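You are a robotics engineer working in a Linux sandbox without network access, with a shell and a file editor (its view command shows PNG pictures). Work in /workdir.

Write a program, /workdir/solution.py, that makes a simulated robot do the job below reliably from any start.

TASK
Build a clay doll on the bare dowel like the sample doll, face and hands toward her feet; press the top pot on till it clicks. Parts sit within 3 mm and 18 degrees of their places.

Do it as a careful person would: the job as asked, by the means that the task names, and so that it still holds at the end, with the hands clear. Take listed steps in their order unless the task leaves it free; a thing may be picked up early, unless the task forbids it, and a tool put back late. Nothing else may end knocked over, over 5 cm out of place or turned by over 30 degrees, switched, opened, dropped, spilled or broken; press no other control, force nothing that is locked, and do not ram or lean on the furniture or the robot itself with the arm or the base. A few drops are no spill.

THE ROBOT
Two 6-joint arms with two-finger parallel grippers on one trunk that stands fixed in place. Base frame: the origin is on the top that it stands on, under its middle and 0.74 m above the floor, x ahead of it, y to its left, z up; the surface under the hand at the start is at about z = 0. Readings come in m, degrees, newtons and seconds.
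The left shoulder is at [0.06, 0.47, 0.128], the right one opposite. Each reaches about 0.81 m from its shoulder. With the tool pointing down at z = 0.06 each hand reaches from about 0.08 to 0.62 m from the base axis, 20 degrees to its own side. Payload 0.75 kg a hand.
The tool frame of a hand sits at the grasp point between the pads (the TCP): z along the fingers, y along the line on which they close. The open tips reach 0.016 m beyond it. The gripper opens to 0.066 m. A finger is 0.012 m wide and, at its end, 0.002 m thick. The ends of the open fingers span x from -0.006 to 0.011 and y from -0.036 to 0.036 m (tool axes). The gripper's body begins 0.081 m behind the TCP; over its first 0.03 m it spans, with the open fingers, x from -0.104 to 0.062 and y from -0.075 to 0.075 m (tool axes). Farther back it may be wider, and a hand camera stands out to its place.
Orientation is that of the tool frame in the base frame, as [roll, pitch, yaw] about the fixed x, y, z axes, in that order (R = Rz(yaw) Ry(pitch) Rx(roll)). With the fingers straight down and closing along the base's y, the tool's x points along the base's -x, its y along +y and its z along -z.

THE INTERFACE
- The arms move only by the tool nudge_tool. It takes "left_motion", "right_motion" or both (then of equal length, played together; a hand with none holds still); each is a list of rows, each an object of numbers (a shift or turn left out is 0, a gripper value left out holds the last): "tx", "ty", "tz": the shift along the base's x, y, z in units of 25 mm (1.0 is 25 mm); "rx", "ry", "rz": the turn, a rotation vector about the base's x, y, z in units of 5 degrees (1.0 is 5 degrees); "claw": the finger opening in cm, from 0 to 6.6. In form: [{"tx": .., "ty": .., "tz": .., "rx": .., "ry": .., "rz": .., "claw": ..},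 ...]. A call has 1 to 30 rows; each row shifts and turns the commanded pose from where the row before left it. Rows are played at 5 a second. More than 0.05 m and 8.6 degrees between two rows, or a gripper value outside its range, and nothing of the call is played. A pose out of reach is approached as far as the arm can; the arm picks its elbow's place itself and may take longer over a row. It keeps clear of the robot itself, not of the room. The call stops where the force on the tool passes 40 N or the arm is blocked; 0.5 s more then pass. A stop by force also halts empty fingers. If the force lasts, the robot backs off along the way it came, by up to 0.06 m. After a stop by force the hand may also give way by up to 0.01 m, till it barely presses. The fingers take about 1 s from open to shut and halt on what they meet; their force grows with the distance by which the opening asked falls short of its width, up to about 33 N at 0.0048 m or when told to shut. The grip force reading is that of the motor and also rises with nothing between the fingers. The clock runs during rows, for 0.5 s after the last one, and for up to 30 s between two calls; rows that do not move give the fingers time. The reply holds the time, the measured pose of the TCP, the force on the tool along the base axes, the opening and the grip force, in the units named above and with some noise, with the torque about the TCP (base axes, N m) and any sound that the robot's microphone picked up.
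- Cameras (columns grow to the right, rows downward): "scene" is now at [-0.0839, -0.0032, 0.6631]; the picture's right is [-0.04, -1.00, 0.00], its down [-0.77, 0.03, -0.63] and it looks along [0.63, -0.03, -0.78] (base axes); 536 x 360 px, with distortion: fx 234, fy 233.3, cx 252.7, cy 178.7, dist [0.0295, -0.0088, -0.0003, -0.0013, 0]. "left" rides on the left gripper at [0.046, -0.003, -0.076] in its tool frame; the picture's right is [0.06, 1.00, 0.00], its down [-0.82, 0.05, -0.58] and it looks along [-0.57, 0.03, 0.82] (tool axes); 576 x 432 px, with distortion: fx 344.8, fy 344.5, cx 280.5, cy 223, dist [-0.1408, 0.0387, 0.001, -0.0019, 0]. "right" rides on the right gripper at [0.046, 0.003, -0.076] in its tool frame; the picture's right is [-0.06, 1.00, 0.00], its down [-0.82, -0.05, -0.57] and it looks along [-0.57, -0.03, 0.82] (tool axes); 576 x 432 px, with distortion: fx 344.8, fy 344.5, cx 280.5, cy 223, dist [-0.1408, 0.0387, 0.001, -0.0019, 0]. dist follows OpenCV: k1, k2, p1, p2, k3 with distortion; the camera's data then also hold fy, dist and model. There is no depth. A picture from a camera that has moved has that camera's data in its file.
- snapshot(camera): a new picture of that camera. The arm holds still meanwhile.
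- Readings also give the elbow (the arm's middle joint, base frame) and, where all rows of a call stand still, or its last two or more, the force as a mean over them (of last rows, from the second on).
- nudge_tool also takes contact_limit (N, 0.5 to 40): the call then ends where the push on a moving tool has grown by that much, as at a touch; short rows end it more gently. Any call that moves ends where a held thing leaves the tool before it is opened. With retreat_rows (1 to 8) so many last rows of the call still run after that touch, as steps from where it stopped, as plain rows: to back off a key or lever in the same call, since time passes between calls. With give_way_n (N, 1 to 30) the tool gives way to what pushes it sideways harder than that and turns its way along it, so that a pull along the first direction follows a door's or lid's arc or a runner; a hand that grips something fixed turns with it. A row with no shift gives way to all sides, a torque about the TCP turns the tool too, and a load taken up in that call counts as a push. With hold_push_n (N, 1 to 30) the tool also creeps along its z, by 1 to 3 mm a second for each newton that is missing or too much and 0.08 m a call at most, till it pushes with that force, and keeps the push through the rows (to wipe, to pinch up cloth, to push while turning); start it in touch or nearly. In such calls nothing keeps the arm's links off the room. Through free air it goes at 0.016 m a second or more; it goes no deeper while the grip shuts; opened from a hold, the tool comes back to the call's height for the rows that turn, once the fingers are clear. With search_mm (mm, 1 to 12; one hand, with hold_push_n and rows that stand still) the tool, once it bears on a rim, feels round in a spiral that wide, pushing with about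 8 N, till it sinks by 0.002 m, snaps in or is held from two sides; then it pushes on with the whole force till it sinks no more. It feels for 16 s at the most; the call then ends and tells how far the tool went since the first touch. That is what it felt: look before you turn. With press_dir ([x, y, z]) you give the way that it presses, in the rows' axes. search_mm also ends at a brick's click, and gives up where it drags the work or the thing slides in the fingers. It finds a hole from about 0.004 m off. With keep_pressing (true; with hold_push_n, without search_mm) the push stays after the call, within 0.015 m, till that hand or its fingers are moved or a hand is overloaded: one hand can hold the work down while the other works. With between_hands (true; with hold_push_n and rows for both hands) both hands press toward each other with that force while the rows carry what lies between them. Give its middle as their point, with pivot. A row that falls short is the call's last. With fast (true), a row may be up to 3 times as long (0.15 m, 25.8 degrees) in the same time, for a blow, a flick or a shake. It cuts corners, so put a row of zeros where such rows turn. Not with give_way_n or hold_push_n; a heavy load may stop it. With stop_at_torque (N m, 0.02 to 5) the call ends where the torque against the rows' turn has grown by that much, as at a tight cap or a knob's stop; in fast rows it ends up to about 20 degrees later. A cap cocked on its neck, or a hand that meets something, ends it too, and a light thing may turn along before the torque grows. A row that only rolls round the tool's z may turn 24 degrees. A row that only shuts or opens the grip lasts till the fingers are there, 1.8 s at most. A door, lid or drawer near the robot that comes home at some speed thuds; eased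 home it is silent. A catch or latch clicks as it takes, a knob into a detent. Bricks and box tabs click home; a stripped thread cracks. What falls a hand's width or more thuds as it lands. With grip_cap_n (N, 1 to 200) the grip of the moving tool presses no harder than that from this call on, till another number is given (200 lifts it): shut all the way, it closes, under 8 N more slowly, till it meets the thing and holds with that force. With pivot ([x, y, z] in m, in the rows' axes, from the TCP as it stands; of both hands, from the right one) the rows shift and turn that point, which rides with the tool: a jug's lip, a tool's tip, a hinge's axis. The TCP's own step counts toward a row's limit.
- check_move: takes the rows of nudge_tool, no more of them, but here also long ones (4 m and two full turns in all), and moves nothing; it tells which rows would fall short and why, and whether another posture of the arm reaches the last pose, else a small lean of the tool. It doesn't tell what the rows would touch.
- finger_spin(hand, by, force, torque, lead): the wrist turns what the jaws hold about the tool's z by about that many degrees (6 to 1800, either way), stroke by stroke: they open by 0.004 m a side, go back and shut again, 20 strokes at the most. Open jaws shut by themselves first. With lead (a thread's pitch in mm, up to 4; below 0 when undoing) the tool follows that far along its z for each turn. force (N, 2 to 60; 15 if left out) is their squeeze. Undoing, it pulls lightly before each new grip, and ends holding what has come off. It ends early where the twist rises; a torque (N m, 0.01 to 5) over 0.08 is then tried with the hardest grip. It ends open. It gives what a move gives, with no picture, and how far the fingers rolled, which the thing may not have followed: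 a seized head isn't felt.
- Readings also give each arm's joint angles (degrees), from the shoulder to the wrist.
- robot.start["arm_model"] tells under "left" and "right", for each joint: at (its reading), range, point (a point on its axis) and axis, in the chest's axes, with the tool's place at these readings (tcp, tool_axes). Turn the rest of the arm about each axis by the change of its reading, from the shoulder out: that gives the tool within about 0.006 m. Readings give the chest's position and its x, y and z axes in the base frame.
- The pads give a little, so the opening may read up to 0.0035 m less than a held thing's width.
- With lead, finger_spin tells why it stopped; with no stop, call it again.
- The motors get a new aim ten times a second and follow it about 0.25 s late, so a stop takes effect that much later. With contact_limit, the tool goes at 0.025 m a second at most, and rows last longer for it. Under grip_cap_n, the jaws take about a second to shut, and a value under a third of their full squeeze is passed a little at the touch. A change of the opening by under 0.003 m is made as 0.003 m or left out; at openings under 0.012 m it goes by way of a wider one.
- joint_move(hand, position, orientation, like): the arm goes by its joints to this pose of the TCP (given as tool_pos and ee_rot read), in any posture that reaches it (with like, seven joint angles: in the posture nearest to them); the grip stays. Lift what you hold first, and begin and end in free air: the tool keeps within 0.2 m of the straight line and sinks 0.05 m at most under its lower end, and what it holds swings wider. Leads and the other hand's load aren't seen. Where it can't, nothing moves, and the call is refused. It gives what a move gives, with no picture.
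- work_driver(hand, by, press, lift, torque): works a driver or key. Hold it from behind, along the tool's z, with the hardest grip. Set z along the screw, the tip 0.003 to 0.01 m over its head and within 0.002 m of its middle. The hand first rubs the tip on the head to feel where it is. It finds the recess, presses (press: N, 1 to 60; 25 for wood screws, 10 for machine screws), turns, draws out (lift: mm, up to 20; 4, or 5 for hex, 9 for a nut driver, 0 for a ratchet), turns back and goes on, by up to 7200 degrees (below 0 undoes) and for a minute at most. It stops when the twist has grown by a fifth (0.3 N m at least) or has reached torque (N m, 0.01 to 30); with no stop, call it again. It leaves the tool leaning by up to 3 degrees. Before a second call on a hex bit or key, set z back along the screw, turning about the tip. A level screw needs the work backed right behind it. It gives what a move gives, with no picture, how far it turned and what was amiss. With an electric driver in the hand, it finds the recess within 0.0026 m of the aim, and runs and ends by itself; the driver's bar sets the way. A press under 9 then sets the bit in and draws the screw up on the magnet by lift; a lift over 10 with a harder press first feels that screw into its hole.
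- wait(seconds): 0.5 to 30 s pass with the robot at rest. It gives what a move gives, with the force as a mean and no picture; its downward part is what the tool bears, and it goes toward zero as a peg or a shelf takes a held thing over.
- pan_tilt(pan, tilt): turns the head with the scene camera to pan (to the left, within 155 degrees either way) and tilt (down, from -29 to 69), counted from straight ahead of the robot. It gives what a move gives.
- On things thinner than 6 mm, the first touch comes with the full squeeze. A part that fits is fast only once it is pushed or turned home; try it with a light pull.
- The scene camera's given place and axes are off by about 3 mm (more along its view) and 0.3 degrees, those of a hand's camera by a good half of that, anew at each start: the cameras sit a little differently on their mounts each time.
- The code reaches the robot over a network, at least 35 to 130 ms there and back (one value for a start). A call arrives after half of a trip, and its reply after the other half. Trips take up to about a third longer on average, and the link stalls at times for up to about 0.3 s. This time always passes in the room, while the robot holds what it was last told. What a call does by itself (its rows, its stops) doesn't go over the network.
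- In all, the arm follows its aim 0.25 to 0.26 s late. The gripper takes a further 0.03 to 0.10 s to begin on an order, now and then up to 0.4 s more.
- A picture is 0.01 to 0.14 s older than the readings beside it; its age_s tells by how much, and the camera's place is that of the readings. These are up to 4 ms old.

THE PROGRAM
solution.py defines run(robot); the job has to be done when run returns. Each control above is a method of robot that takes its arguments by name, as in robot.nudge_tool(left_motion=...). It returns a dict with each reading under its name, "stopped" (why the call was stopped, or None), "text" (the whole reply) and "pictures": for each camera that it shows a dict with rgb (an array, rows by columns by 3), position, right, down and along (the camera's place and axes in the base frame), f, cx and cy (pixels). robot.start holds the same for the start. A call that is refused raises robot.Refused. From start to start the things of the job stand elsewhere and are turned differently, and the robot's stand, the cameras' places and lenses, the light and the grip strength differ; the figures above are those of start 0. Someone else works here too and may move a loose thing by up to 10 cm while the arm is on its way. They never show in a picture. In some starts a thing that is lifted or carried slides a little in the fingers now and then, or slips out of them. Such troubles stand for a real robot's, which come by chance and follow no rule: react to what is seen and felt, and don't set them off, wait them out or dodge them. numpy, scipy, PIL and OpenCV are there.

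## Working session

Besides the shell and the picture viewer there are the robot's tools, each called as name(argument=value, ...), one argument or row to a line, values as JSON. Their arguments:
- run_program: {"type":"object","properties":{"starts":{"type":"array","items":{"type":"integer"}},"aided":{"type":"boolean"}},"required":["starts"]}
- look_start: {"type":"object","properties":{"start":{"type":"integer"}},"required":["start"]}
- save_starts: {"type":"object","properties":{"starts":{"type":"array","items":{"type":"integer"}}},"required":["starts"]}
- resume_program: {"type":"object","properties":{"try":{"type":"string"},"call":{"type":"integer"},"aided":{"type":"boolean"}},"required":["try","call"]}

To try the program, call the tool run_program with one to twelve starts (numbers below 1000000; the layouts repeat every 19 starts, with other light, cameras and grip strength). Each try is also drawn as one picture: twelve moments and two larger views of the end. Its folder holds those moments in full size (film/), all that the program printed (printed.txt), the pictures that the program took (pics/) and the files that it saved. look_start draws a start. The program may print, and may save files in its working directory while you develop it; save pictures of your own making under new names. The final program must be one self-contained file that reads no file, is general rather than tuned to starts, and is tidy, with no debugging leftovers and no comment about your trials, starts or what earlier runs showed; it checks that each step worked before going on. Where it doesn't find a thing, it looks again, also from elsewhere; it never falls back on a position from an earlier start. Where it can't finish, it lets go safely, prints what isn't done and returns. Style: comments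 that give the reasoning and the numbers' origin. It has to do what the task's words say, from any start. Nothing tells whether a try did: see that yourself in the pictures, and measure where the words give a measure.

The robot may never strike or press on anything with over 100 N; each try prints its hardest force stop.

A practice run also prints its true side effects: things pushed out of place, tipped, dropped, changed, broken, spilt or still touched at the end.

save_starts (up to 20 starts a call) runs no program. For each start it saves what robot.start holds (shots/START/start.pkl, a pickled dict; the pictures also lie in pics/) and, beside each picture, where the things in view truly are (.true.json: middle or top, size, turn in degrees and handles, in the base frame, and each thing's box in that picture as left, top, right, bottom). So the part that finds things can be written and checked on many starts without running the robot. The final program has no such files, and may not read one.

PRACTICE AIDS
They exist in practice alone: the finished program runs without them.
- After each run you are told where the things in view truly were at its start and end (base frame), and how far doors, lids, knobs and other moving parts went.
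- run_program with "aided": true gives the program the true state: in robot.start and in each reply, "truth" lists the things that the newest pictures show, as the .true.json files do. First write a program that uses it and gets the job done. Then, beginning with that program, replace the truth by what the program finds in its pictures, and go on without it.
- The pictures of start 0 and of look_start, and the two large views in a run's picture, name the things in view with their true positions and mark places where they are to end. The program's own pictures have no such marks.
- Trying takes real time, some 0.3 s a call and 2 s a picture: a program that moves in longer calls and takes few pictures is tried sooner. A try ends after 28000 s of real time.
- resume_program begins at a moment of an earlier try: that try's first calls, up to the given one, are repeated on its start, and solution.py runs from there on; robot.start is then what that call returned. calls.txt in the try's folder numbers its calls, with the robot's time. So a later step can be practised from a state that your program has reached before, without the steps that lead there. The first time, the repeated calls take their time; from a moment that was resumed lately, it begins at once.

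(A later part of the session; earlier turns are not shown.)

```bash
cd /workdir && ls runs/037_start112 && cat runs/037_start112/notes.txt | cut -c1-220 | head -200
```

```text
calls.txt
dump.pkl
film
film.png
log.pkl
n026_feet_stand0.jpg
n026_feet_stand1.jpg
n031_posed_skirt0.jpg
n031_posed_skirt1.jpg
n034_near_skirt0.jpg
n036_near_skirt0.jpg
n045_held_skirt0.jpg
n048_held_skirt0.jpg
n058_feet_stand0.jpg
n058_feet_stand1.jpg
n063_posed_skirt0.jpg
n063_posed_skirt1.jpg
n067_near_skirt0.jpg
n069_near_skirt0.jpg
n076_held_skirt0.jpg
n079_dowel_stand0.jpg
n079_held_skirt0.jpg
n081_dowel_stand0.jpg
n081_held_skirt0.jpg
n083_dowel_stand0.jpg
n083_held_skirt0.jpg
n086_dowel_stand0.jpg
n086_held_skirt0.jpg
n095_held_skirt0.jpg
n097_held_skirt0.jpg
n113_placed_skirt0.jpg
n113_placed_skirt1.jpg
n118_posed_frill0.jpg
n118_posed_frill1.jpg
n121_near_frill0.jpg
n123_near_frill0.jpg
n130_held_frill0.jpg
n133_dowel_stand0.jpg
n133_held_frill0.jpg
n135_dowel_stand0.jpg
n135_held_frill0.jpg
n137_dowel_stand0.jpg
n137_held_frill0.jpg
n140_dowel_stand0.jpg
n140_held_frill0.jpg
n151_held_frill0.jpg
n153_held_frill0.jpg
n167_placed_frill0.jpg
n167_placed_frill1.jpg
n172_posed_bodice0.jpg
n172_posed_bodice1.jpg
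n175_near_bodice0.jpg
n177_near_bodice0.jpg
n186_held_bodice0.jpg
n189_held_bodice0.jpg
n191_held_bodice0.jpg
n200_held_bodice0.jpg
n210_feet_stand0.jpg
n210_feet_stand1.jpg
n215_posed_bodice0.jpg
n215_posed_bodice1.jpg
n219_near_bodice0.jpg
n221_near_bodice0.jpg
n228_held_bodice0.jpg
n231_held_bodice0.jpg
n233_dowel_stand0.jpg
n233_held_bodice0.jpg
n235_dowel_stand0.jpg
n235_held_bodice0.jpg
n238_dowel_stand0.jpg
n238_held_bodice0.jpg
n246_held_bodice0.jpg
n248_held_bodice0.jpg
n261_feet_stand0.jpg
n261_feet_stand1.jpg
n263_placed_bodice0.jpg
n263_placed_bodice1.jpg
n263_placed_bodice2.jpg
n268_posed_necklace0.jpg
n268_posed_necklace1.jpg
n271_near_necklace0.jpg
n273_near_necklace0.jpg
n281_held_necklace0.jpg
n283_dowel_stand0.jpg
n283_held_necklace0.jpg
n285_dowel_stand0.jpg
n285_held_necklace0.jpg
n287_dowel_stand0.jpg
n287_held_necklace0.jpg
n290_dowel_stand0.jpg
n290_held_necklace0.jpg
n298_held_necklace0.jpg
n311_feet_stand0.jpg
n311_feet_stand1.jpg
n313_placed_bodice0.jpg
n313_placed_bodice1.jpg
n313_placed_bodice2.jpg
n313_placed_necklace0.jpg
n313_placed_necklace1.jpg
n313_placed_necklace2.jpg
n319_posed_head0.jpg
n319_posed_head1.jpg
n339_near_head0.jpg
n341_near_head0.jpg
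n349_held_head0.jpg
n352_dowel_stand0.jpg
n352_held_head0.jpg
n354_dowel_stand0.jpg
n354_held_head0.jpg
n356_dowel_stand0.jpg
n356_held_head0.jpg
n359_dowel_stand0.jpg
n359_held_head0.jpg
n364_held_head0.jpg
n368_held_head0.jpg
n378_feet_stand0.jpg
n378_feet_stand1.jpg
n380_placed_bodice0.jpg
n380_placed_bodice1.jpg
n380_placed_bodice2.jpg
n380_placed_head0.jpg
n380_placed_head1.jpg
n380_placed_head2.jpg
n385_posed_pad0.jpg
n385_posed_pad1.jpg
n388_near_pad0.jpg
n390_near_pad0.jpg
n398_held_pad0.jpg
n401_dowel_stand0.jpg
n401_held_pad0.jpg
n403_dowel_stand0.jpg
n403_held_pad0.jpg
n405_dowel_stand0.jpg
n405_held_pad0.jpg
n408_dowel_stand0.jpg
n408_held_pad0.jpg
n416_held_pad0.jpg
n427_feet_stand0.jpg
n427_feet_stand1.jpg
n429_placed_bodice0.jpg
n429_placed_bodice1.jpg
n429_placed_bodice2.jpg
n429_placed_head0.jpg
n429_placed_head1.jpg
n429_placed_head2.jpg
n429_placed_pad0.jpg
n429_placed_pad1.jpg
n429_placed_pad2.jpg
n434_posed_largepot0.jpg
n434_posed_largepot1.jpg
n437_near_largepot0.jpg
n439_near_largepot0.jpg
n449_held_largepot0.jpg
n451_dowel_stand0.jpg
n451_held_largepot0.jpg
n453_dowel_stand0.jpg
n453_held_largepot0.jpg
n455_dowel_stand0.jpg
n455_held_largepot0.jpg
n458_dowel_stand0.jpg
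n458_held_largepot0.jpg
n465_held_largepot0.jpg
n467_held_largepot0.jpg
n469_held_largepot0.jpg
n471_held_largepot0.jpg
n473_held_largepot0.jpg
n475_held_largepot0.jpg
n477_held_largepot0.jpg
n485_feet_stand0.jpg
n485_feet_stand1.jpg
n487_placed_bodice0.jpg
n487_placed_bodice1.jpg
n487_placed_bodice2.jpg
n487_placed_head0.jpg
n487_placed_head1.jpg
n487_placed_head2.jpg
n487_placed_largepot0.jpg
n487_placed_largepot1.jpg
n487_placed_largepot2.jpg
n489_near_largepot0.jpg
n518_feet_stand0.jpg
n520_placed_bodice0.jpg
n520_placed_bodice1.jpg
n520_placed_head0.jpg
n520_placed_head1.jpg
n520_placed_largepot0.jpg
n520_placed_largepot1.jpg
n525_posed_smallpot0.jpg
n525_posed_smallpot1.jpg
n528_near_smallpot0.jpg
n530_near_smallpot0.jpg
n537_held_smallpot0.jpg
n539_dowel_stand0.jpg
n539_held_smallpot0.jpg
n541_dowel_stand0.jpg
n541_held_smallpot0.jpg
n543_dowel_stand0.jpg
n543_held_smallpot0.jpg
n546_dowel_stand0.jpg
n546_held_smallpot0.jpg
n555_held_smallpot0.jpg
n557_held_smallpot0.jpg
n560_held_smallpot0.jpg
n562_held_smallpot0.jpg
n564_held_smallpot0.jpg
n566_held_smallpot0.jpg
n580_feet_stand0.jpg
n580_feet_stand1.jpg
n582_placed_bodice0.jpg
n582_placed_bodice1.jpg
n582_placed_bodice2.jpg
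n582_placed_head0.jpg
n582_placed_head1.jpg
n582_placed_head2.jpg
n582_placed_smallpot0.jpg
n582_placed_smallpot1.jpg
n582_placed_smallpot2.jpg
n584_near_smallpot0.jpg
n607_feet_stand0.jpg
n609_placed_bodice0.jpg
n609_placed_bodice1.jpg
n609_placed_head0.jpg
n609_placed_head1.jpg
n609_placed_smallpot0.jpg
n609_placed_smallpot1.jpg
notes.txt
pics
printed.txt
solution.py
states.pkl
3 stock  [-0.5 1.1 -0.4 -0.2 -0.3 -0.1]
4 stock  [-0.3 -1.5 0.6 0.2 -0.0 -0.1]
7 stock  [-0.0 -1.4 -1.3 -0.0 -0.4 -0.2]
9 stock  [1.1 -0.1 -0.0 0.1 -0.4 -0.1]
11 stock  [-0.8 -0.3 -1.7 -0.2 0.1 -0.0]
13 stock  [0.2 -0.6 -1.8 -0.1 0.0 -0.1]
15 stock  [0.5 0.7 0.4 -0.1 -0.0 -0.1]
17 stock  [0.4 -0.2 -2.1 -0.6 0.1 -0.0]
19 stock  [-0.2 1.1 -0.3 -0.1 -0.1 0.2]
21 stock  [0.4 0.3 -0.3 0.0 -0.1 0.2]
22 calibrated right [91.2 83.6 82.1 81.9 27.8 78.7 58.1 58.1 66.1] [0.8 0.4 -0.3 -2.2 1.6 0.5]
23 stock  [1.0 -0.8 1.0 0.2 0.1 -0.5]
25 stock  [0.9 0.8 -2.5 -0.4 0.2 -0.2]
26 feet stand 0.91 [289.3 -19.0 8.7] tilt 0.0 yaw -0 moved [0.1 0.1 0.1 0.0 -0.0 -8.4]
27 moved stand [289.3 -19.1 8.7] [277.0 62.0 9.0] 0.30
28 stock  [-1.7 3.0 0.0 0.3 0.1 0.4]
30 stock  [-1.0 0.3 -1.3 -0.2 0.0 0.0]
31 posed skirt 0.87 [442.1 -146.6 5.8] tilt 12.0 yaw -1 moved [-4.4 1.4 5.8 0.3 12.0 -0.8]
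31 chose skirt right 35.00 -0.52
33 stock  [0.7 -1.0 -3.2 -0.1 0.2 -0.1]
34 near skirt 0.82 [442.0 -146.9 5.5] tilt 11.8 yaw -1 moved [-0.1 -0.3 -0.3 -0.6 -0.2 -0.2]
35 stock  [0.6 -0.2 -1.2 0.1 0.0 -0.2]
36 near skirt 0.84 [441.9 -146.6 5.4] tilt 11.7 yaw -0 moved [-0.1 -0.1 -0.4 -0.4 -0.3 0.6]
42 at skirt [-0.2 -0.4 -0.1 0.2 0.1 -0.6]
43 gripped skirt 56.60
45 fits skirt 0.56 [50.0 64.0 63.4] [0.9 0.0 -0.7 0.8 1.7 0.8]
45 held skirt 0.64 [438.3 -150.4 26.1] tilt 15.0 yaw -2 moved [0.0 0.0 0.0 0.0 0.0 0.0]
45 staging skirt [385.0 -277.0 9.0]
47 stock  [-0.7 -0.2 -2.0 -0.3 0.5 -0.1]
48 fits skirt 0.65 [64.0 60.4 56.7] [0.1 -0.1 0.2 -0.0 0.2 0.1]
48 held skirt 0.65 [384.2 -277.3 32.0] tilt 0.4 yaw 60 moved [-0.1 -0.0 -0.0 0.0 -0.2 0.1]
55 stock  [0.2 -1.9 -3.0 -0.1 0.4 -0.2]
57 stock  [3.4 -2.3 -1.7 -0.4 -0.2 -0.6]
58 feet stand 0.61 [288.3 -43.3 10.7] tilt 0.0 yaw 32 moved [-0.2 0.5 -0.8 -0.0 0.0 0.1]
60 stock  [0.4 -0.4 -3.1 -0.3 0.5 0.1]
62 stock  [-0.6 -0.1 -2.0 -0.3 0.3 0.2]
63 posed skirt 0.84 [386.5 -275.2 9.4] tilt 0.0 yaw -1 moved [0.2 -0.3 0.4 0.0 0.0 -0.6]
63 chose skirt right 35.00 58.52
66 stock  [-0.2 0.3 -2.8 -0.0 0.5 -0.3]
67 near skirt 0.87 [386.5 -275.9 8.8] tilt 0.0 yaw -2 moved [-0.0 -0.7 -0.5 -0.0 0.0 -0.2]
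68 stock  [-0.4 0.6 -1.1 0.1 0.1 -0.1]
69 near skirt 0.79 [386.3 -275.9 8.7] tilt 0.0 yaw -1 moved [-0.3 -0.7 -0.7 -0.0 0.0 0.4]
73 at skirt [-0.9 -0.6 0.4 0.1 -0.1 -0.1]
74 gripped skirt 56.60
76 fits skirt 0.52 [54.7 61.2 62.7] [1.1 0.1 -0.5 0.5 2.5 0.7]
76 held skirt 0.63 [386.0 -275.6 32.8] tilt 2.7 yaw -3 moved [0.0 0.0 0.0 0.0 0.0 0.0]
78 stock  [-0.2 0.5 -2.8 -0.1 0.1 0.0]
79 fits skirt 0.58 [59.6 55.0 55.9] [0.0 -0.0 -0.0 0.1 -0.0 0.1]
79 held skirt 0.58 [288.2 -43.3 249.7] tilt 0.1 yaw -38 moved [0.0 0.1 -0.0 0.1 0.0 0.0]
79 dowel stand 0.93 [289.6 -37.7 9.1] tilt 0.0 yaw 32 moved [0.6 0.3 0.1 -0.0 -0.0 0.0]
81 fits skirt 0.58 [56.5 55.3 58.4] [0.2 -0.0 -0.0 0.1 0.5 0.1]
81 held skirt 0.58 [299.3 -60.2 239.4] tilt 0.5 yaw -38 moved [0.1 0.0 -0.1 0.1 0.0 0.0]
81 dowel stand 0.96 [288.5 -38.1 9.4] tilt 0.0 yaw 32 moved [-0.8 -0.7 0.4 0.0 -0.0 0.0]
83 fits skirt 0.61 [60.9 59.0 60.9] [0.0 -0.0 0.0 -0.0 0.0 0.0]
83 held skirt 0.61 [279.0 -16.1 238.9] tilt 0.4 yaw -38 moved [0.1 -0.0 -0.1 0.2 0.0 0.0]
83 dowel stand 0.88 [287.1 -39.1 10.0] tilt 0.0 yaw 32 moved [-0.9 0.0 1.0 -0.0 -0.0 -0.0]
86 fits skirt 0.61 [59.6 59.0 59.0] [0.0 0.0 -0.0 0.1 0.0 0.1]
86 held skirt 0.61 [285.3 -38.9 235.6] tilt 0.3 yaw -37 moved [0.1 0.0 -0.2 -0.2 0.0 -0.1]
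86 dowel stand 0.93 [287.1 -39.1 9.8] tilt 0.0 yaw 32 moved [-1.7 -0.5 0.8 -0.0 -0.0 -0.0]
90 centred skirt 1.96 8.53 0.26
92 centred skirt 0.66 3.70 0.14
95 fits skirt 0.59 [59.6 58.1 58.1] [0.0 -0.0 -0.0 0.1 0.0 0.0]
95 held skirt 0.59 [286.1 -39.7 217.3] tilt 0.1 yaw -38 moved [0.1 0.0 -0.1 -0.1 0.0 0.1]
95 entered skirt [-1.0 -0.6 -5.5] 2.41 0.08
97 fits skirt 0.58 [58.4 56.2 57.5] [0.0 -0.0 -0.1 -0.3 0.0 -0.2]
97 held skirt 0.58 [286.0 -39.5 213.5] tilt 0.1 yaw -38 moved [0.1 0.1 -0.1 0.1 0.0 0.2]
97 entered skirt [-1.1 -0.4 -9.3] 2.83 0.08
98 down skirt 178.74 [-0.6 -0.3 0.5] 3.04
99 down skirt 154.28 [-0.9 0.3 -0.2] 3.45
100 down skirt 129.06 [-0.6 -0.0 -0.8] 3.29
101 down skirt 103.22 [-0.4 0.7 -0.0] 2.60
102 down skirt 78.20 [-0.5 0.3 0.6] 2.61
103 down skirt 53.83 [-0.6 0.2 -0.1] 3.15
104 down skirt 28.70 [-0.5 0.2 -0.2] 3.02
105 down skirt 20.46 [-0.4 0.3 -0.5] 2.80
106 down skirt 14.00 [-0.1 0.7 2.1] 2.35
110 stock  [-0.7 -1.3 -2.0 0.2 -0.1 -0.1]
112 stock  [-2.1 0.1 -0.6 0.0 0.0 -0.1]
113 placed skirt 0.92 [287.6 -39.0 26.0] tilt 0.8 yaw 29 moved [-0.3 -0.2 -1.8 -0.3 0.8 -3.3]
113 rel skirt [-0.3 -0.2 1.4 -0.3 0.8 -3.3]
115 stock  [0.7 -1.5 0.4 -0.1 0.3 -0.2]
117 stock  [-1.5 -0.0 1.2 0.1 -0.0 -0.1]
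118 posed frill 0.82 [356.8 123.8 9.5] tilt 0.0 yaw 1 moved [0.2 0.3 0.5 -0.0 0.0 -0.4]
118 chose frill right 38.00 90.89
120 stock  [-2.0 -0.8 -5.4 -0.6 0.4 0.0]
121 near frill 0.88 [356.9 124.1 9.8] tilt 0.0 yaw 1 moved [0.1 0.3 0.3 -0.0 -0.0 -0.2]
122 stock  [-1.9 0.1 0.3 0.2 -0.0 0.1]
123 near frill 0.90 [356.7 123.7 9.6] tilt 0.0 yaw 0 moved [-0.1 -0.2 0.1 -0.0 -0.0 -0.5]
127 at frill [0.3 -0.3 0.2 0.2 0.2 -0.5]
128 gripped frill 47.00
130 fits frill 0.44 [80.0 76.2 78.6] [-0.5 -0.2 0.7 -0.9 -0.0 0.3]
130 held frill 0.80 [355.2 123.0 25.7] tilt 1.4 yaw 1 moved [0.0 0.0 0.0 0.0 0.0 0.0]
132 stock  [-0.9 0.1 -2.9 -0.1 0.2 -0.2]
133 fits frill 0.85 [82.9 84.5 83.8] [-0.0 -0.0 0.0 -0.0 -0.1 -0.0]
133 held frill 0.85 [286.8 -38.8 246.7] tilt 0.2 yaw -68 moved [0.1 -0.1 -0.1 -0.1 -0.0 -0.3]
133 dowel stand 0.95 [290.0 -38.0 9.0] tilt 0.0 yaw 32 moved [0.4 0.1 -0.0 -0.0 -0.0 -0.0]
135 fits frill 0.84 [83.8 81.5 83.8] [0.0 -0.0 -0.1 -0.1 0.0 -0.1]
135 held frill 0.84 [298.7 -60.8 239.2] tilt 0.4 yaw -68 moved [0.0 -0.1 -0.0 -0.2 -0.0 -0.3]
135 dowel stand 0.89 [289.4 -38.2 9.3] tilt 0.0 yaw 32 moved [-1.0 -0.8 0.3 -0.0 -0.0 -0.0]
137 fits frill 0.85 [86.8 85.5 86.9] [-0.1 -0.0 -0.0 -0.4 -0.2 -0.3]
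137 held frill 0.85 [279.8 -15.1 238.7] tilt 0.3 yaw -68 moved [0.0 -0.0 0.0 0.3 -0.0 0.1]
137 dowel stand 0.93 [288.4 -38.8 9.8] tilt 0.0 yaw 32 moved [1.0 0.2 0.8 -0.0 -0.0 -0.0]
140 fits frill 0.83 [83.1 86.0 84.6] [-0.1 0.0 -0.1 0.8 -0.3 0.6]
140 held frill 0.83 [287.0 -38.8 234.4] tilt 0.2 yaw -68 moved [0.0 -0.1 0.0 0.5 -0.0 0.1]
140 dowel stand 0.91 [288.5 -38.8 9.9] tilt 0.0 yaw 32 moved [-1.7 -0.7 0.9 -0.0 -0.0 -0.0]
144 centred frill 0.68 11.36 0.58
148 centred frill 0.10 2.25 0.29
151 fits frill 0.81 [81.5 82.9 85.3] [-0.0 -0.0 -0.1 0.6 -0.2 0.5]
151 held frill 0.81 [287.7 -39.5 216.9] tilt 0.2 yaw -68 moved [0.0 -0.1 0.0 0.4 -0.0 0.0]
151 entered frill [-0.7 -0.7 -6.0] 0.72 0.18
153 fits frill 0.82 [85.3 84.5 84.6] [0.0 -0.0 -0.1 1.7 -0.0 1.3]
153 held frill 0.82 [288.3 -39.4 211.1] tilt 0.3 yaw -67 moved [0.0 -0.1 0.0 -0.3 -0.0 -0.4]
153 entered frill [-0.1 -0.6 -11.8] 1.59 0.31
154 down frill 176.20 [-0.3 0.2 2.0] 0.20
155 down frill 153.22 [-1.3 0.8 1.0] 1.76
156 down frill 129.19 [-0.7 -0.1 -0.5] 2.54
157 down frill 103.64 [-0.7 -0.0 0.7] 2.10
158 down frill 79.38 [-0.5 -0.2 -0.5] 2.75
159 down frill 56.00 [-0.6 0.8 -0.5] 2.30
160 down frill 48.00 [-0.4 1.1 2.0] 1.85
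164 stock  [-1.0 -0.5 -1.4 -0.1 0.0 -0.3]
166 stock  [-2.6 -0.8 -2.7 -0.2 0.4 0.0]
167 placed frill 0.85 [287.4 -39.2 60.0] tilt 0.9 yaw 36 moved [0.2 -0.2 0.2 -0.9 0.3 3.5]
167 rel frill [0.2 -0.2 0.8 -0.9 0.3 3.5]
169 stock  [-2.5 0.9 -0.5 0.3 0.1 0.2]
171 stock  [-2.2 -1.4 -2.1 -0.2 -0.1 0.0]
172 posed bodice 0.82 [289.5 -194.2 9.0] tilt 0.0 yaw -125 moved [0.2 -0.0 0.0 0.0 0.0 0.1]
172 chose bodice right 45.00 -34.91
174 stock  [-1.9 -0.4 -1.6 0.3 0.1 -0.1]
175 near bodice 0.79 [288.8 -193.7 9.6] tilt 0.0 yaw -125 moved [-0.6 0.5 0.6 -0.0 0.0 -0.3]
176 stock  [-2.1 -1.0 -1.7 0.1 0.1 0.0]
177 near bodice 0.82 [288.8 -193.6 9.8] tilt 0.0 yaw -126 moved [-0.6 0.6 0.8 0.0 0.0 -0.6]
183 at bodice [1.5 -0.8 -0.4 -0.1 -0.4 0.2]
184 gripped bodice 40.30
186 fits bodice 0.72 [67.6 70.7 69.8] [0.1 -0.0 -0.0 -0.2 0.2 0.0]
186 held bodice 0.72 [288.2 -191.2 34.2] tilt 1.2 yaw -126 moved [0.3 -0.0 0.2 -0.6 0.0 0.3]
188 stock  [-2.8 -0.6 -2.8 -0.4 0.1 0.0]
189 fits bodice 0.70 [67.9 67.9 67.7] [0.0 0.0 0.0 -0.0 0.2 0.0]
189 held bodice 0.70 [284.5 -39.8 247.5] tilt 0.3 yaw 32 moved [0.4 -0.1 0.2 -0.5 0.0 0.2]
191 fits bodice 0.73 [72.1 73.2 72.6] [0.1 -0.0 0.0 -0.0 0.2 -0.0]
191 held bodice 0.73 [307.2 -24.7 240.2] tilt 0.3 yaw 32 moved [0.3 -0.1 0.2 -0.5 0.0 0.3]
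191 TROUBLE bodice the dowel is not where it was
196 stock  [-2.1 -0.2 -5.0 0.2 0.7 -0.1]
197 staging bodice [277.0 -187.0 9.0]
199 stock  [-3.1 -0.6 -0.9 0.0 0.3 0.0]
200 fits bodice 0.70 [68.8 70.4 69.1] [0.0 0.0 -0.0 -0.1 0.1 -0.1]
200 held bodice 0.70 [273.7 -187.5 33.1] tilt 0.3 yaw -120 moved [0.4 0.0 0.1 -0.8 0.0 0.5]
207 stock  [-4.8 -1.0 -2.2 -0.4 0.1 -0.2]
209 stock  [-3.2 -0.5 -0.6 0.1 -0.4 0.1]
210 feet stand 0.94 [288.0 -38.9 9.2] tilt 0.0 yaw 26 moved [-0.0 -0.0 0.0 0.0 0.0 -5.6]
212 stock  [-3.3 0.8 -3.0 -0.2 0.0 -0.1]
214 stock  [-3.4 -1.9 -1.4 -0.1 0.0 0.1]
215 posed bodice 0.90 [279.4 -187.3 9.0] tilt 0.0 yaw -119 moved [-0.1 -0.0 0.0 0.0 -0.0 -0.2]
215 chose bodice right 45.00 -29.48
218 stock  [-3.1 -1.8 -2.2 -0.1 0.3 -0.2]
219 near bodice 0.84 [278.6 -187.1 9.7] tilt 0.0 yaw -120 moved [-0.8 0.2 0.6 -0.0 0.0 -0.1]
220 stock  [-3.1 -1.6 -0.7 0.2 0.3 0.0]
221 near bodice 0.79 [278.3 -187.1 9.8] tilt 0.0 yaw -120 moved [-1.0 0.2 0.8 -0.0 0.0 -0.3]
225 at bodice [-0.6 0.3 0.3 0.1 -0.4 -0.2]
226 gripped bodice 40.30
228 fits bodice 0.68 [68.3 67.2 69.4] [0.0 0.0 0.1 -0.2 0.2 0.1]
228 held bodice 0.68 [278.2 -187.6 34.0] tilt 0.9 yaw -120 moved [0.2 0.2 0.3 -0.5 0.0 0.7]
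230 stock  [-3.7 -0.9 -1.2 -0.2 -0.2 0.1]
231 fits bodice 0.70 [72.0 71.9 73.1] [0.0 -0.0 0.0 0.0 0.2 -0.0]
231 held bodice 0.70 [284.4 -39.9 248.9] tilt 0.3 yaw 27 moved [0.2 0.2 0.4 -0.7 0.0 0.8]
233 fits bodice 0.67 [68.6 72.6 71.4] [0.0 -0.0 0.0 -0.0 0.2 -0.0]
233 held bodice 0.67 [309.6 -29.7 237.7] tilt 0.3 yaw 26 moved [0.2 0.2 0.3 -0.5 0.0 0.8]
233 dowel stand 0.56 [287.9 -38.3 8.8] tilt 0.0 yaw 26 moved [-0.0 0.1 -0.2 -0.0 0.0 -0.0]
235 fits bodice 0.67 [68.3 69.2 70.7] [0.0 0.0 0.0 -0.1 0.2 0.0]
235 held bodice 0.67 [267.1 -47.5 237.9] tilt 0.1 yaw 27 moved [0.2 0.2 0.3 -0.7 0.0 0.8]
235 dowel stand 0.65 [288.6 -38.9 9.8] tilt 0.0 yaw 26 moved [0.2 -1.4 0.8 0.0 0.0 -0.0]
238 fits bodice 0.71 [71.4 72.3 74.2] [0.0 0.0 0.0 -0.1 0.2 -0.0]
238 held bodice 0.71 [289.7 -39.6 236.1] tilt 0.2 yaw 26 moved [0.2 0.2 0.3 -0.6 0.0 0.8]
238 dowel stand 0.79 [288.6 -39.1 9.8] tilt 0.0 yaw 26 moved [0.5 -0.7 0.8 -0.0 0.0 0.0]
242 centred bodice 0.31 9.15 0.28
243 centred bodice 0.03 6.38 0.29
246 fits bodice 0.69 [69.0 69.9 71.1] [0.1 -0.0 -0.0 -0.0 0.2 -0.1]
246 held bodice 0.69 [289.4 -39.8 216.5] tilt 0.4 yaw 26 moved [0.2 0.2 0.4 -0.7 0.0 0.8]
246 entered bodice [0.8 -0.8 -6.3] 1.49 0.35
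248 fits bodice 0.69 [69.0 69.9 71.5] [0.0 0.0 0.0 -0.1 0.2 -0.0]
248 held bodice 0.69 [290.4 -40.4 211.7] tilt 0.3 yaw 26 moved [0.2 0.1 0.4 -0.6 0.0 0.8]
248 entered bodice [1.8 -1.3 -11.1] 1.28 0.25
249 down bodice 176.95 [0.0 -0.3 1.5] 0.69
250 down bodice 153.40 [-0.8 -0.7 -0.2] 1.84
251 down bodice 128.22 [0.1 1.4 1.2] 1.71
252 down bodice 104.42 [0.0 -0.1 0.1] 2.68
253 down bodice 84.00 [-0.2 0.7 -0.3] 2.74
254 down bodice 76.00 [-0.2 0.4 2.4] 2.49
258 stock  [-4.8 -2.0 -0.4 -0.0 0.1 0.2]
260 stock  [-3.2 -3.2 0.9 -0.1 -0.3 -0.5]
261 feet stand 0.98 [288.5 -39.7 8.7] tilt 0.0 yaw 26 moved [0.0 0.0 -0.2 -0.0 0.0 -8.5]
262 stock  [-1.9 -0.5 -2.1 0.0 -0.5 -0.0]
263 placed bodice 0.86 [288.6 -39.9 86.9] tilt 0.2 yaw 26 moved [0.1 -0.2 -0.0 0.2 -0.0 15.2]
263 rel bodice [0.1 -0.2 0.0 0.2 -0.0 0.2]
263 yaw bodice 0.24
265 stock  [-4.1 -1.4 -1.1 -0.0 0.2 -0.1]
267 stock  [-2.8 -3.0 -4.4 -0.3 0.0 -0.2]
268 posed necklace 0.83 [335.2 -105.0 8.9] tilt 0.0 yaw -17 moved [0.4 -0.0 -0.1 -0.0 0.0 -1.5]
268 chose necklace right 55.00 142.91
270 stock  [-3.7 -2.5 -2.4 -0.1 0.1 0.3]
```

```bash
cd /workdir && cat runs/037_start112/printed.txt | tail -40; sed -n 20,60p runs/037_start112/calls.txt | cut -c1-200; ls runs/037_start112/film
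```

```text
Trying again, since the dowel is not where it was.
The doll is built, and the top pot has clicked.
calls 611 cpu 78
20 38.2 s snapshot
21 42.4 s nudge_tool
22 42.5 s snapshot
23 49.3 s nudge_tool
24 49.3 s snapshot
25 52.1 s nudge_tool
26 52.2 s snapshot
27 53.1 s snapshot
28 56.0 s nudge_tool
29 56.0 s snapshot
30 58.4 s nudge_tool
31 58.5 s snapshot
32 60.4 s nudge_tool
33 63.4 s nudge_tool
34 63.4 s snapshot
35 64.8 s nudge_tool
36 64.9 s snapshot
37 65.0 s check_move
38 67.2 s nudge_tool
39 68.7 s nudge_tool
40 69.9 s nudge_tool
41 70.8 s nudge_tool
42 71.8 s nudge_tool
43 73.3 s nudge_tool
44 75.2 s nudge_tool
45 75.3 s snapshot
46 82.2 s nudge_tool
47 85.8 s nudge_tool
48 85.8 s snapshot
49 87.9 s nudge_tool
50 89.2 s nudge_tool
51 90.4 s nudge_tool
52 91.4 s nudge_tool
53 92.3 s nudge_tool
54 94.7 s nudge_tool
55 98.9 s nudge_tool
56 99.0 s snapshot
57 102.6 s nudge_tool
58 102.6 s snapshot
59 103.3 s snapshot
60 108.6 s nudge_tool
00_0s.png
01_49s.png
02_82s.png
03_139s.png
04_187s.png
05_289s.png
06_376s.png
07_517s.png
08_606s.png
09_681s.png
10_798s.png
11_925s.png
```

View /workdir/runs/037_start112/film.png

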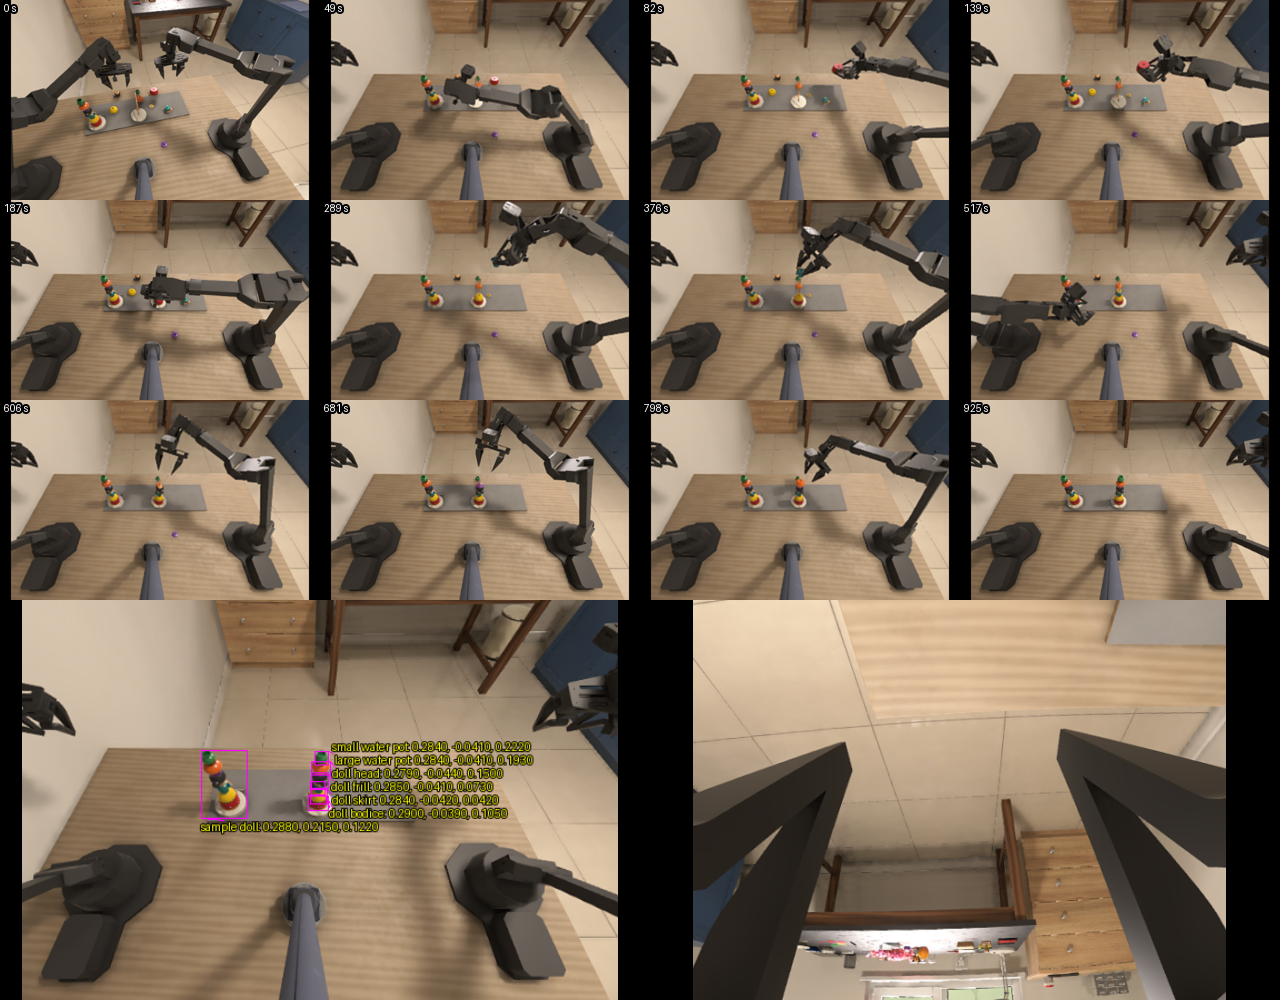

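```bash
cd /workdir && ls runs/037_start112/pics | head -60; python3 - <<'E'
import cv2, glob, numpy as np, re
fs=sorted(glob.glob('runs/037_start112/pics/*.png')+glob.glob('runs/037_start112/pics/*.jpg'))
sel=[f for f in fs if 20<=int(re.findall(r'/(\d+)_',f)[-1])<=59]
print(sel)
ims=[]
for f in sel:
    im=cv2.imread(f); im=cv2.resize(im,(480,360)); cv2.putText(im,f.split('/')[-1],(5,20),0,0.7,(0,0,255),2); ims.append(im)
while len(ims)%4: ims.append(np.zeros_like(ims[0]))
cv2.imwrite('/tmp/a.png',np.vstack([np.hstack(ims[i:i+4]) for i in range(0,len(ims),4)]))
E
```

```text
000_left.json
000_left.png
000_right.json
000_right.png
000_scene.json
000_scene.png
008_scene.json
008_scene.png
011_right.json
011_right.png
013_right.json
013_right.png
016_right.json
016_right.png
018_right.json
018_right.png
021_right.json
021_right.png
023_right.json
023_right.png
026_right.json
026_right.png
028_right.json
028_right.png
031_right.json
031_right.png
033_right.json
033_right.png
034_scene.json
034_scene.png
036_right.json
036_right.png
039_right.json
039_right.png
042_right.json
042_right.png
045_right.json
045_right.png
056_right.json
056_right.png
060_right.json
060_right.png
070_right.json
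070_right.png
073_right.json
073_right.png
074_scene.json
074_scene.png
076_right.json
076_right.png
079_right.json
079_right.png
084_right.json
084_right.png
086_right.json
086_right.png
094_right.json
094_right.png
098_right.json
098_right.png
['runs/037_start112/pics/021_right.png', 'runs/037_start112/pics/023_right.png', 'runs/037_start112/pics/026_right.png', 'runs/037_start112/pics/028_right.png', 'runs/037_start112/pics/031_right.png', 'runs/037_start112/pics/033_right.png', 'runs/037_start112/pics/034_scene.png', 'runs/037_start112/pics/036_right.png', 'runs/037_start112/pics/039_right.png', 'runs/037_start112/pics/042_right.png', 'runs/037_start112/pics/045_right.png', 'runs/037_start112/pics/056_right.png']
```

View /tmp/a.png

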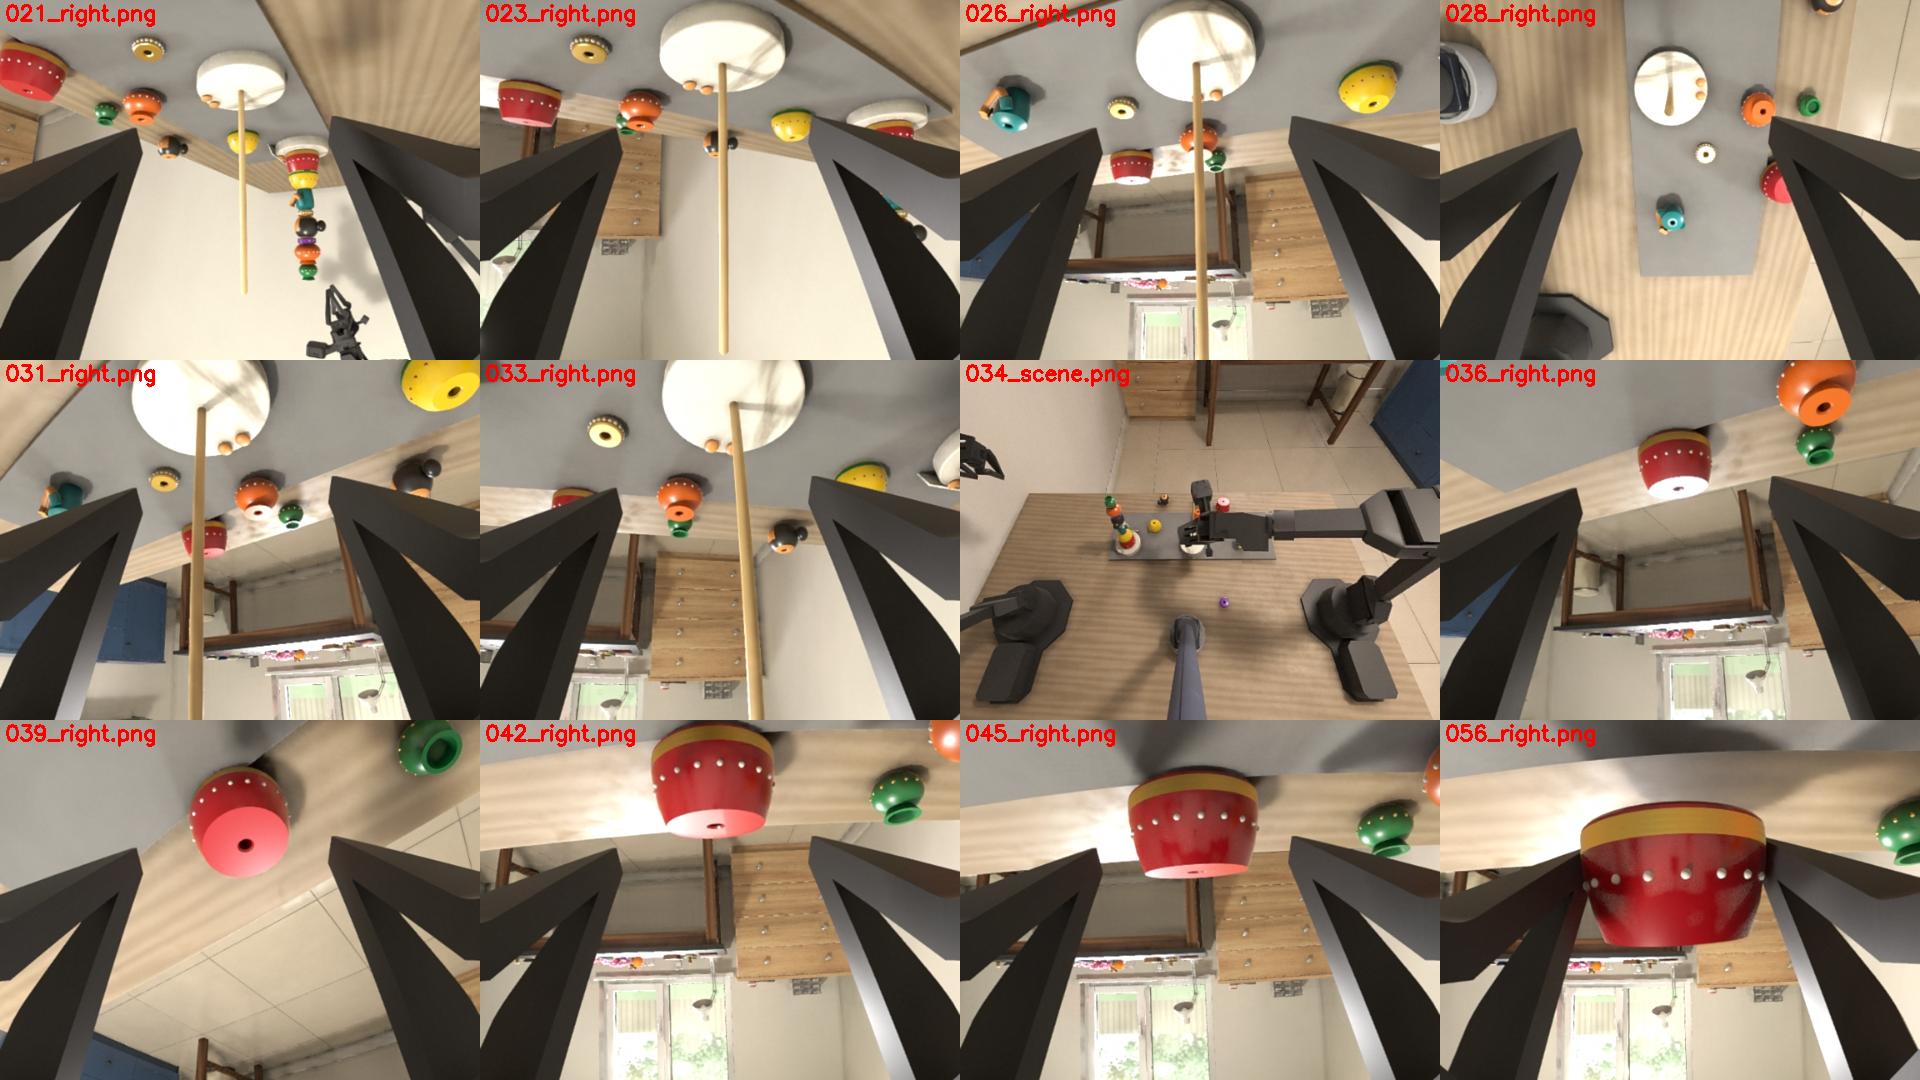

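```bash
cd /workdir && cat src/f_find.py
```

```text
# ------------------------------------------------------------------------------ finding parts
# Leeway of a part in the tool frame: just as it was taken, and after it has slid.
TAKEN = np.array([0.7 * MM, 1 * MM, 0.7 * MM, 3 * DEG, 0.1 * DEG, 3 * DEG])
SLID = np.array([3 * MM, 1 * MM, 3 * MM, 4 * DEG, 8 * DEG, 4 * DEG])


def attitudes(name):
    """The ways in which a part may lie, each with a factor that favours the likelier ones."""
    own = spins(18 if name in FACING else 1)
    ways = [(T, 1.0) for T in own]
    ways += [(H @ turn(1, 17 * DEG) @ inv(H) @ T, 0.97) for H in spins(6) for T in own[::2]]   # on the board's edge
    ring = HEIGHTS[name] < 10 * MM          # the same either way up
    lying = 90 * DEG if ring or name == "bodice" else 108 * DEG     # the others taper, so their tops lie low
    ways += [(H @ turn(1, lying) @ T, 0.95) for H in spins(15) for T in own[::3]]
    if not ring:
        ways += [(turn(1, np.pi) @ T, 0.93) for T in own[::2]]
        ways += [(H @ turn(1, 145 * DEG) @ T, 0.9) for H in spins(8) for T in own[::6]]
    return ways


def resting(name, turned):
    """The pose of a part, turned so, that rests on the ground over the origin."""
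    lowest = apply(turned, RIMS[name])[:, 2].min()
    return shift(*-turned[:2, 2] * HEIGHTS[name] / 2, -lowest) @ turned


class Swatch:
    """How well the pixels of a view fit the colours of one kind of thing."""

    def __init__(self, view, thing):
        self.view = view
        self.colours = sorted({piece.colour for piece in thing.pieces})
        own = apply(inv(view.pose), thing.centre[None])[0]
        self.pixel = own[2] / view.f
        others = [t for t in view.things if t.name not in ("board", "fingers", thing.name)]
        ahead = [norm(thing.centre[:2] - view.pose[:2, 3]) - norm(t.pose[:2, 3] - view.pose[:2, 3]) for t in others]
        nearer = [t for t, by in zip(others, ahead) if by > 10 * MM]
        self.around = [t for t in others if t.name == "stand" and norm(t.pose[:2, 3] - thing.pose[:2, 3]) < 10 * MM]
        glare = ramp(view.hsv[..., 1], 0.45, 0.25) * ramp(view.hsv[..., 2], 1.5, 2)       # tells nothing either way
        shows = (view.inside & (view.paint(nearer)[0] < 0)) * (1 - glare)
        self.maps = np.dstack([(likeness(view.hsv, colour) - 0.35) * shows for colour in self.colours])

    def agreement(self, thing, offsets):
        """Area on which the thing's colours are borne out, less that on which they are not, for each offset."""
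        index, drawn = self.view.paint([thing] + self.around)
        layer = np.array([self.colours.index(p.colour) if t is thing else -1 for t, p, _, _ in drawn] + [-1])
        stride = max(1, round(1.2 * MM / self.pixel))
        layers = layer[index[::stride, ::stride]]
        v, u = np.nonzero(layers >= 0)
        moves = self.view.project(thing.centre + offsets) - self.view.project(thing.centre[None])
        uv = np.clip(np.round(np.c_[u, v] * stride + moves[:, None]), 0, self.view.size - 1).astype(int)
        return self.maps[uv[..., 1], uv[..., 0], layers[v, u]].sum(1) * (stride * self.pixel) ** 2


def refit(views, thing, reaches):
    """Put a thing in the views in place of its namesake and fit it; returns the share of its outline found."""
    for view in views:
        view.things = [t for t in view.things if t.name != thing.name] + [thing]
        view.slack = np.zeros(6)
    return adjust(views, [thing], reaches)[thing]


def best_fit(views, trials, offsets, reaches):
    """Of many trial poses (thing, factor), the one that fits the views best once it is refined.

    Returns it with the share of its outline that was found.
    """
    swatches = [Swatch(view, trials[0][0]) for view in views]
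    merits = []
    for thing, factor in trials:
        scores = sum(swatch.agreement(thing, offsets) for swatch in swatches)
        thing.pose = thing.home = shift(*offsets[scores.argmax()]) @ thing.pose
        merits.append(scores.max() * factor)
    results, most = {}, 0
    for k in np.argsort(merits)[::-1][:30]:
        thing, factor = trials[k]
        share = refit(views, thing, reaches)
        area = sum(swatch.agreement(thing, np.zeros((1, 3)))[0] for swatch in swatches)
        results[thing] = area * factor * (0.3 + share)
        most = max(most, share)
        if len(results) >= 5 and (most > 0.65 or merits[k] <= 0):      # a right pose mostly reaches 0.7 to 0.9
            break
    best = max(results, key=results.get)
    return best, refit(views, best, reaches[-3:]) if results[best] > 0 else 0


def lattice(reach, step, axes):
    """Offsets on a square grid in the plane of two axes."""
    steps = np.arange(-reach, reach + step / 2, step)
    offsets = np.zeros((len(steps) ** 2, 3))
    offsets[:, axes] = np.stack(np.meshgrid(steps, steps), -1).reshape(-1, 2)
    return offsets


class Finder(Bench):
    """Finds out exactly how the parts lie, on the bench and in the hand."""

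    def refresh(self):
        """Follow up, in a scene picture, things that are plainly no longer where they were."""
        view = self.look()
        for thing in self.things[1:]:
            if thing.name in ORDER[self.stacked:self.stacked + self.threaded]:
                continue
            foot, score = self.spot(thing.name, [view], thing.centre, 0.13)
            if score > 0.3 and self.spot(thing.name, [view], thing.centre, 0.015)[1] < score / 2:
                note("moved", thing.name, thing.pose[:3, 3] / MM, foot / MM, score)
                thing.pose = thing.home = shift(*foot) @ turn(2, bearing(thing.pose[:, 0]))
                self.stand_known &= thing is not self.stand

    def search(self, name):
        """Look for a part all over the bench: with the scene camera, then from above with each hand's."""
        self.parts.pop(name, None)
        for arm in self.arms:
            self.rest(arm)
        foot, score = self.spot(name, [self.look()])
        for arm, x, y in ((self.right, 0.35, -0.25), (self.right, 0.1, -0.25), (self.right, 0.4, 0),
                          (self.left, 0.35, 0.25), (self.left, 0.1, 0.25)):
            if score > 0.25:
                break
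            views = self.inspect(arm, np.array([x, y, 0]), (0.32, 0.4), 1)
            foot, score = self.spot(name, views) if views else (foot, 0)
        if score <= 0.25:
            self.blanks = []
            raise Trouble(f"the {name} was not found")
        self.parts[name] = Thing(name, shift(*foot))

    def inspect(self, arm, target, distances, count, pitches=(55, 70, 85, 100)):
        """Up to `count` pictures of a place, from the nearest postures that differ by 30 degrees in their sight."""
        self.engage(arm)
        if arm.opening < OPEN - 2 * MM:     # the fingers hide least when they are wide open
            arm.grip(OPEN)
        poses, q = self.lookouts(arm, target, distances, pitches, 0.025)
        sights = poses[:, :3, :3] @ SIGHT
        views, open_to_try = [], np.ones(len(q), bool)
        while len(views) < count and open_to_try.any():
            effort = norm((q - arm.goal) * [1, 1, 1, 0.6, 0.6, 0.4], axis=1)
            k = np.flatnonzero(open_to_try)[effort[open_to_try].argmin()]
            open_to_try &= sights @ sights[k] < np.cos(30 * DEG)
            self.travel(arm, poses[k])
            views.append(self.look(arm))
        return views

    def engage(self, arm):
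        """Get the other arm out of the way and this one ready."""
        self.rest(self.left if arm is self.right else self.right)
        if not arm.calibrated:
            self.calibrate(arm)

    def locate(self, name):
        """Measure the pose of a loose part from two close pictures."""
        for _ in range(4):
            if name not in self.parts:
                self.search(name)
            aim = self.parts[name].centre
            views = self.inspect(self.right, aim, (0.17, 0.23), 2)
            if len(views) < 2:
                views = self.inspect(self.left, aim, (0.17, 0.23), 2) or views
            foot, score = self.spot(name, views, aim, 0.13)
            if score >= 0.2 and norm(foot[:2] - aim[:2]) > 0.035:
                self.parts[name] = Thing(name, shift(*foot))
            elif score >= 0.2 and self.pose_part(name, views, foot):
                self.blanks = []
                return self.parts[name]
            else:
                self.blanks.append((*aim[:2], 0.03))
                del self.parts[name]
        raise Trouble(f"the {name} could not be made out")

    def pose_part(self, name, views, foot):
        trials = [(Thing(name, shift(*foot) @ resting(name, T), LOOSE), factor) for T, factor in attitudes(name)]
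        part, share = best_fit(views, trials, lattice(9 * MM, 1.5 * MM, [0, 1]), (10, 7, 5, 3, 2))
        if tilt_of(part.pose) < 30 * DEG:   # it stands flat, unless it plainly leans, most likely on the board's edge
            level = self.level(part.centre, RADII[name] + 4 * MM)
            height = self.ground(part.centre) if level else BOARD[2] * (part.pose[2, 3] > BOARD[2] / 2)
            flat = Thing(name, upright(part.pose, height), leeway(5, 0.5, 0.05, 10))
            flat_share = refit(views, flat, (7, 5, 3, 2))
            if flat_share > share - (0.25 if level else 0.06) or (tilt_of(part.pose) < 3 * DEG and flat_share > 0.4):
                part, share = flat, flat_share
        self.parts[name] = part
        note("posed", name, part, share, views)
        return share > 0.4

    def fit_stand(self, views, reaches, others=()):
        """Fit the stand's place; its feet are out of sight from close by, so its turn is kept."""
        self.stand.home = upright(self.stand.pose, self.ground(self.stand.centre))
        self.stand.give = leeway(3, 1, 0.05, 0.01)
        return adjust(views, [self.stand, *others], reaches)

    def check_stand(self):
        """Measure the stand's place, and the way that its feet point; returns the pictures."""
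        stand = self.stand
        for side in (0, -120 * DEG, 120 * DEG):         # the feet may be hidden behind the skirt
            toes = stand.pose @ turn(2, side) @ [48 * MM, 0, 0.03, 1]
            views = self.inspect(self.right, toes[:3], (0.22, 0.28), 2, (50, 60))
            foot, score = self.spot("stand", views, stand.centre, 0.13)
            if score > 0.3 and norm(foot[:2] - stand.centre[:2]) > 12 * MM:
                stand.pose = shift(*foot) @ turn(2, bearing(stand.pose[:, 0]))
            if not views or self.fit_stand(views, (20, 12, 8, 4, 2))[stand] < 0.3:
                continue
            whole, stand.pieces = stand.pieces, [piece for piece in stand.pieces if piece not in FEET]
            trials = [(Thing("feet", stand.pose @ T, leeway(0.3, 0.5, 0.05, 10), FEET), 0.85 + 0.15 * T[0, 0])
                      for T in spins(45)]
            feet, share = best_fit(views, trials, np.zeros((1, 3)), (7, 5, 3, 2))
            note("feet", "stand", feet, share, views)
            stand.pieces = whole
            for view in views:
                view.things.remove(next(t for t in view.things if t.name == "feet"))
            if share > 0.4:
                stand.pose = shift(*stand.pose[:3, 3]) @ turn(2, bearing(feet.pose[:, 0]))
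                self.stand_known = True
                return views
        raise Trouble("the stand and its feet could not be made out")

    def find_on_dowel(self, name, views):
        """Measure how a part sits on the dowel; None if it is not there."""
        seat = raised(self.stand.pose, SEATS[name])
        trials = [(Thing(name, seat @ T, leeway(2, 4, 4, 15)), 1) for T in spins(24 if name in FACING else 1)]
        heights = [0] if name in ORDER[:self.stacked] else np.arange(0, DOWEL_TOP - SEATS[name], 2 * MM)
        self.dress_stand(without=name)
        part, _ = best_fit(views, trials, np.outer(heights, [0, 0, 1]), (10, 7, 5, 3, 2))
        self.fit_stand(views, (10, 7, 5, 3, 2))
        part.home, part.give = shift(*self.stand.pose[:2, 3] - part.home[:2, 3], 0) @ part.home, leeway(0.5, 4, 4, 15)
        share = refit(views, part, (5, 3, 2))
        note("placed", name, part, share, views)
        self.dress_stand()
        for view in views:
            view.things = [t for t in view.things if t.name not in ORDER[:self.stacked]]
        return part if share > 0.35 else None

    def measure_held(self, arm, view):
        """Update the pose of the held part in the tool frame; returns by how much its mouth has moved.

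        The part's distance and its turn about the line of the pads hardly show in its outline, and
        its pose on the bench tells them better.  So that is kept unless the part has plainly slid.
        """
        held, close, before = arm.held, view.in_hand(), arm.held.pose
        reaches = 16, 10, 6, 4, 2, 2
        share = refit([close], held, reaches[3:])
        slid = [Thing(held.name, before, give) for give in (SLID * [1, 1, 1, 1, 0.01, 1], SLID, SLID)]
        fits = [(thing, refit([close], thing, some)) for thing, some in zip(slid, (reaches, reaches[2:], reaches))]
        if max(share, *(fit[1] for fit in fits)) < 0.5:
            about = shift(*(before[:3, 3] + before[:3, 2] * GRIPS[held.name][0] * MM))
            trials = [(Thing(held.name, about @ turn(1, angle) @ inv(about) @ before, SLID), 1)
                      for angle in np.arange(-48, 49, 8) * DEG]
            fits.append(best_fit([close], trials, lattice(15 * MM, 1.5 * MM, [0, 2]), reaches))
        other, other_share = max(fits, key=lambda fit: fit[1])
        note("fits", held.name, share, np.array([fit[1] for fit in fits]) * 100, step_to(held.pose, other.pose) / np.repeat([MM, DEG], 3))
        if other_share > share + 0.08:
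            held.pose, held.home, share = other.pose, other.pose, other_share
        note("held", held.name, held, share, [close], arm)
        if share < 0.3:
            held.pose = before
            raise Trouble(f"the {held.name} is not in the hand as it should be")
        return norm(step_to(before, held.pose)[:3])
```

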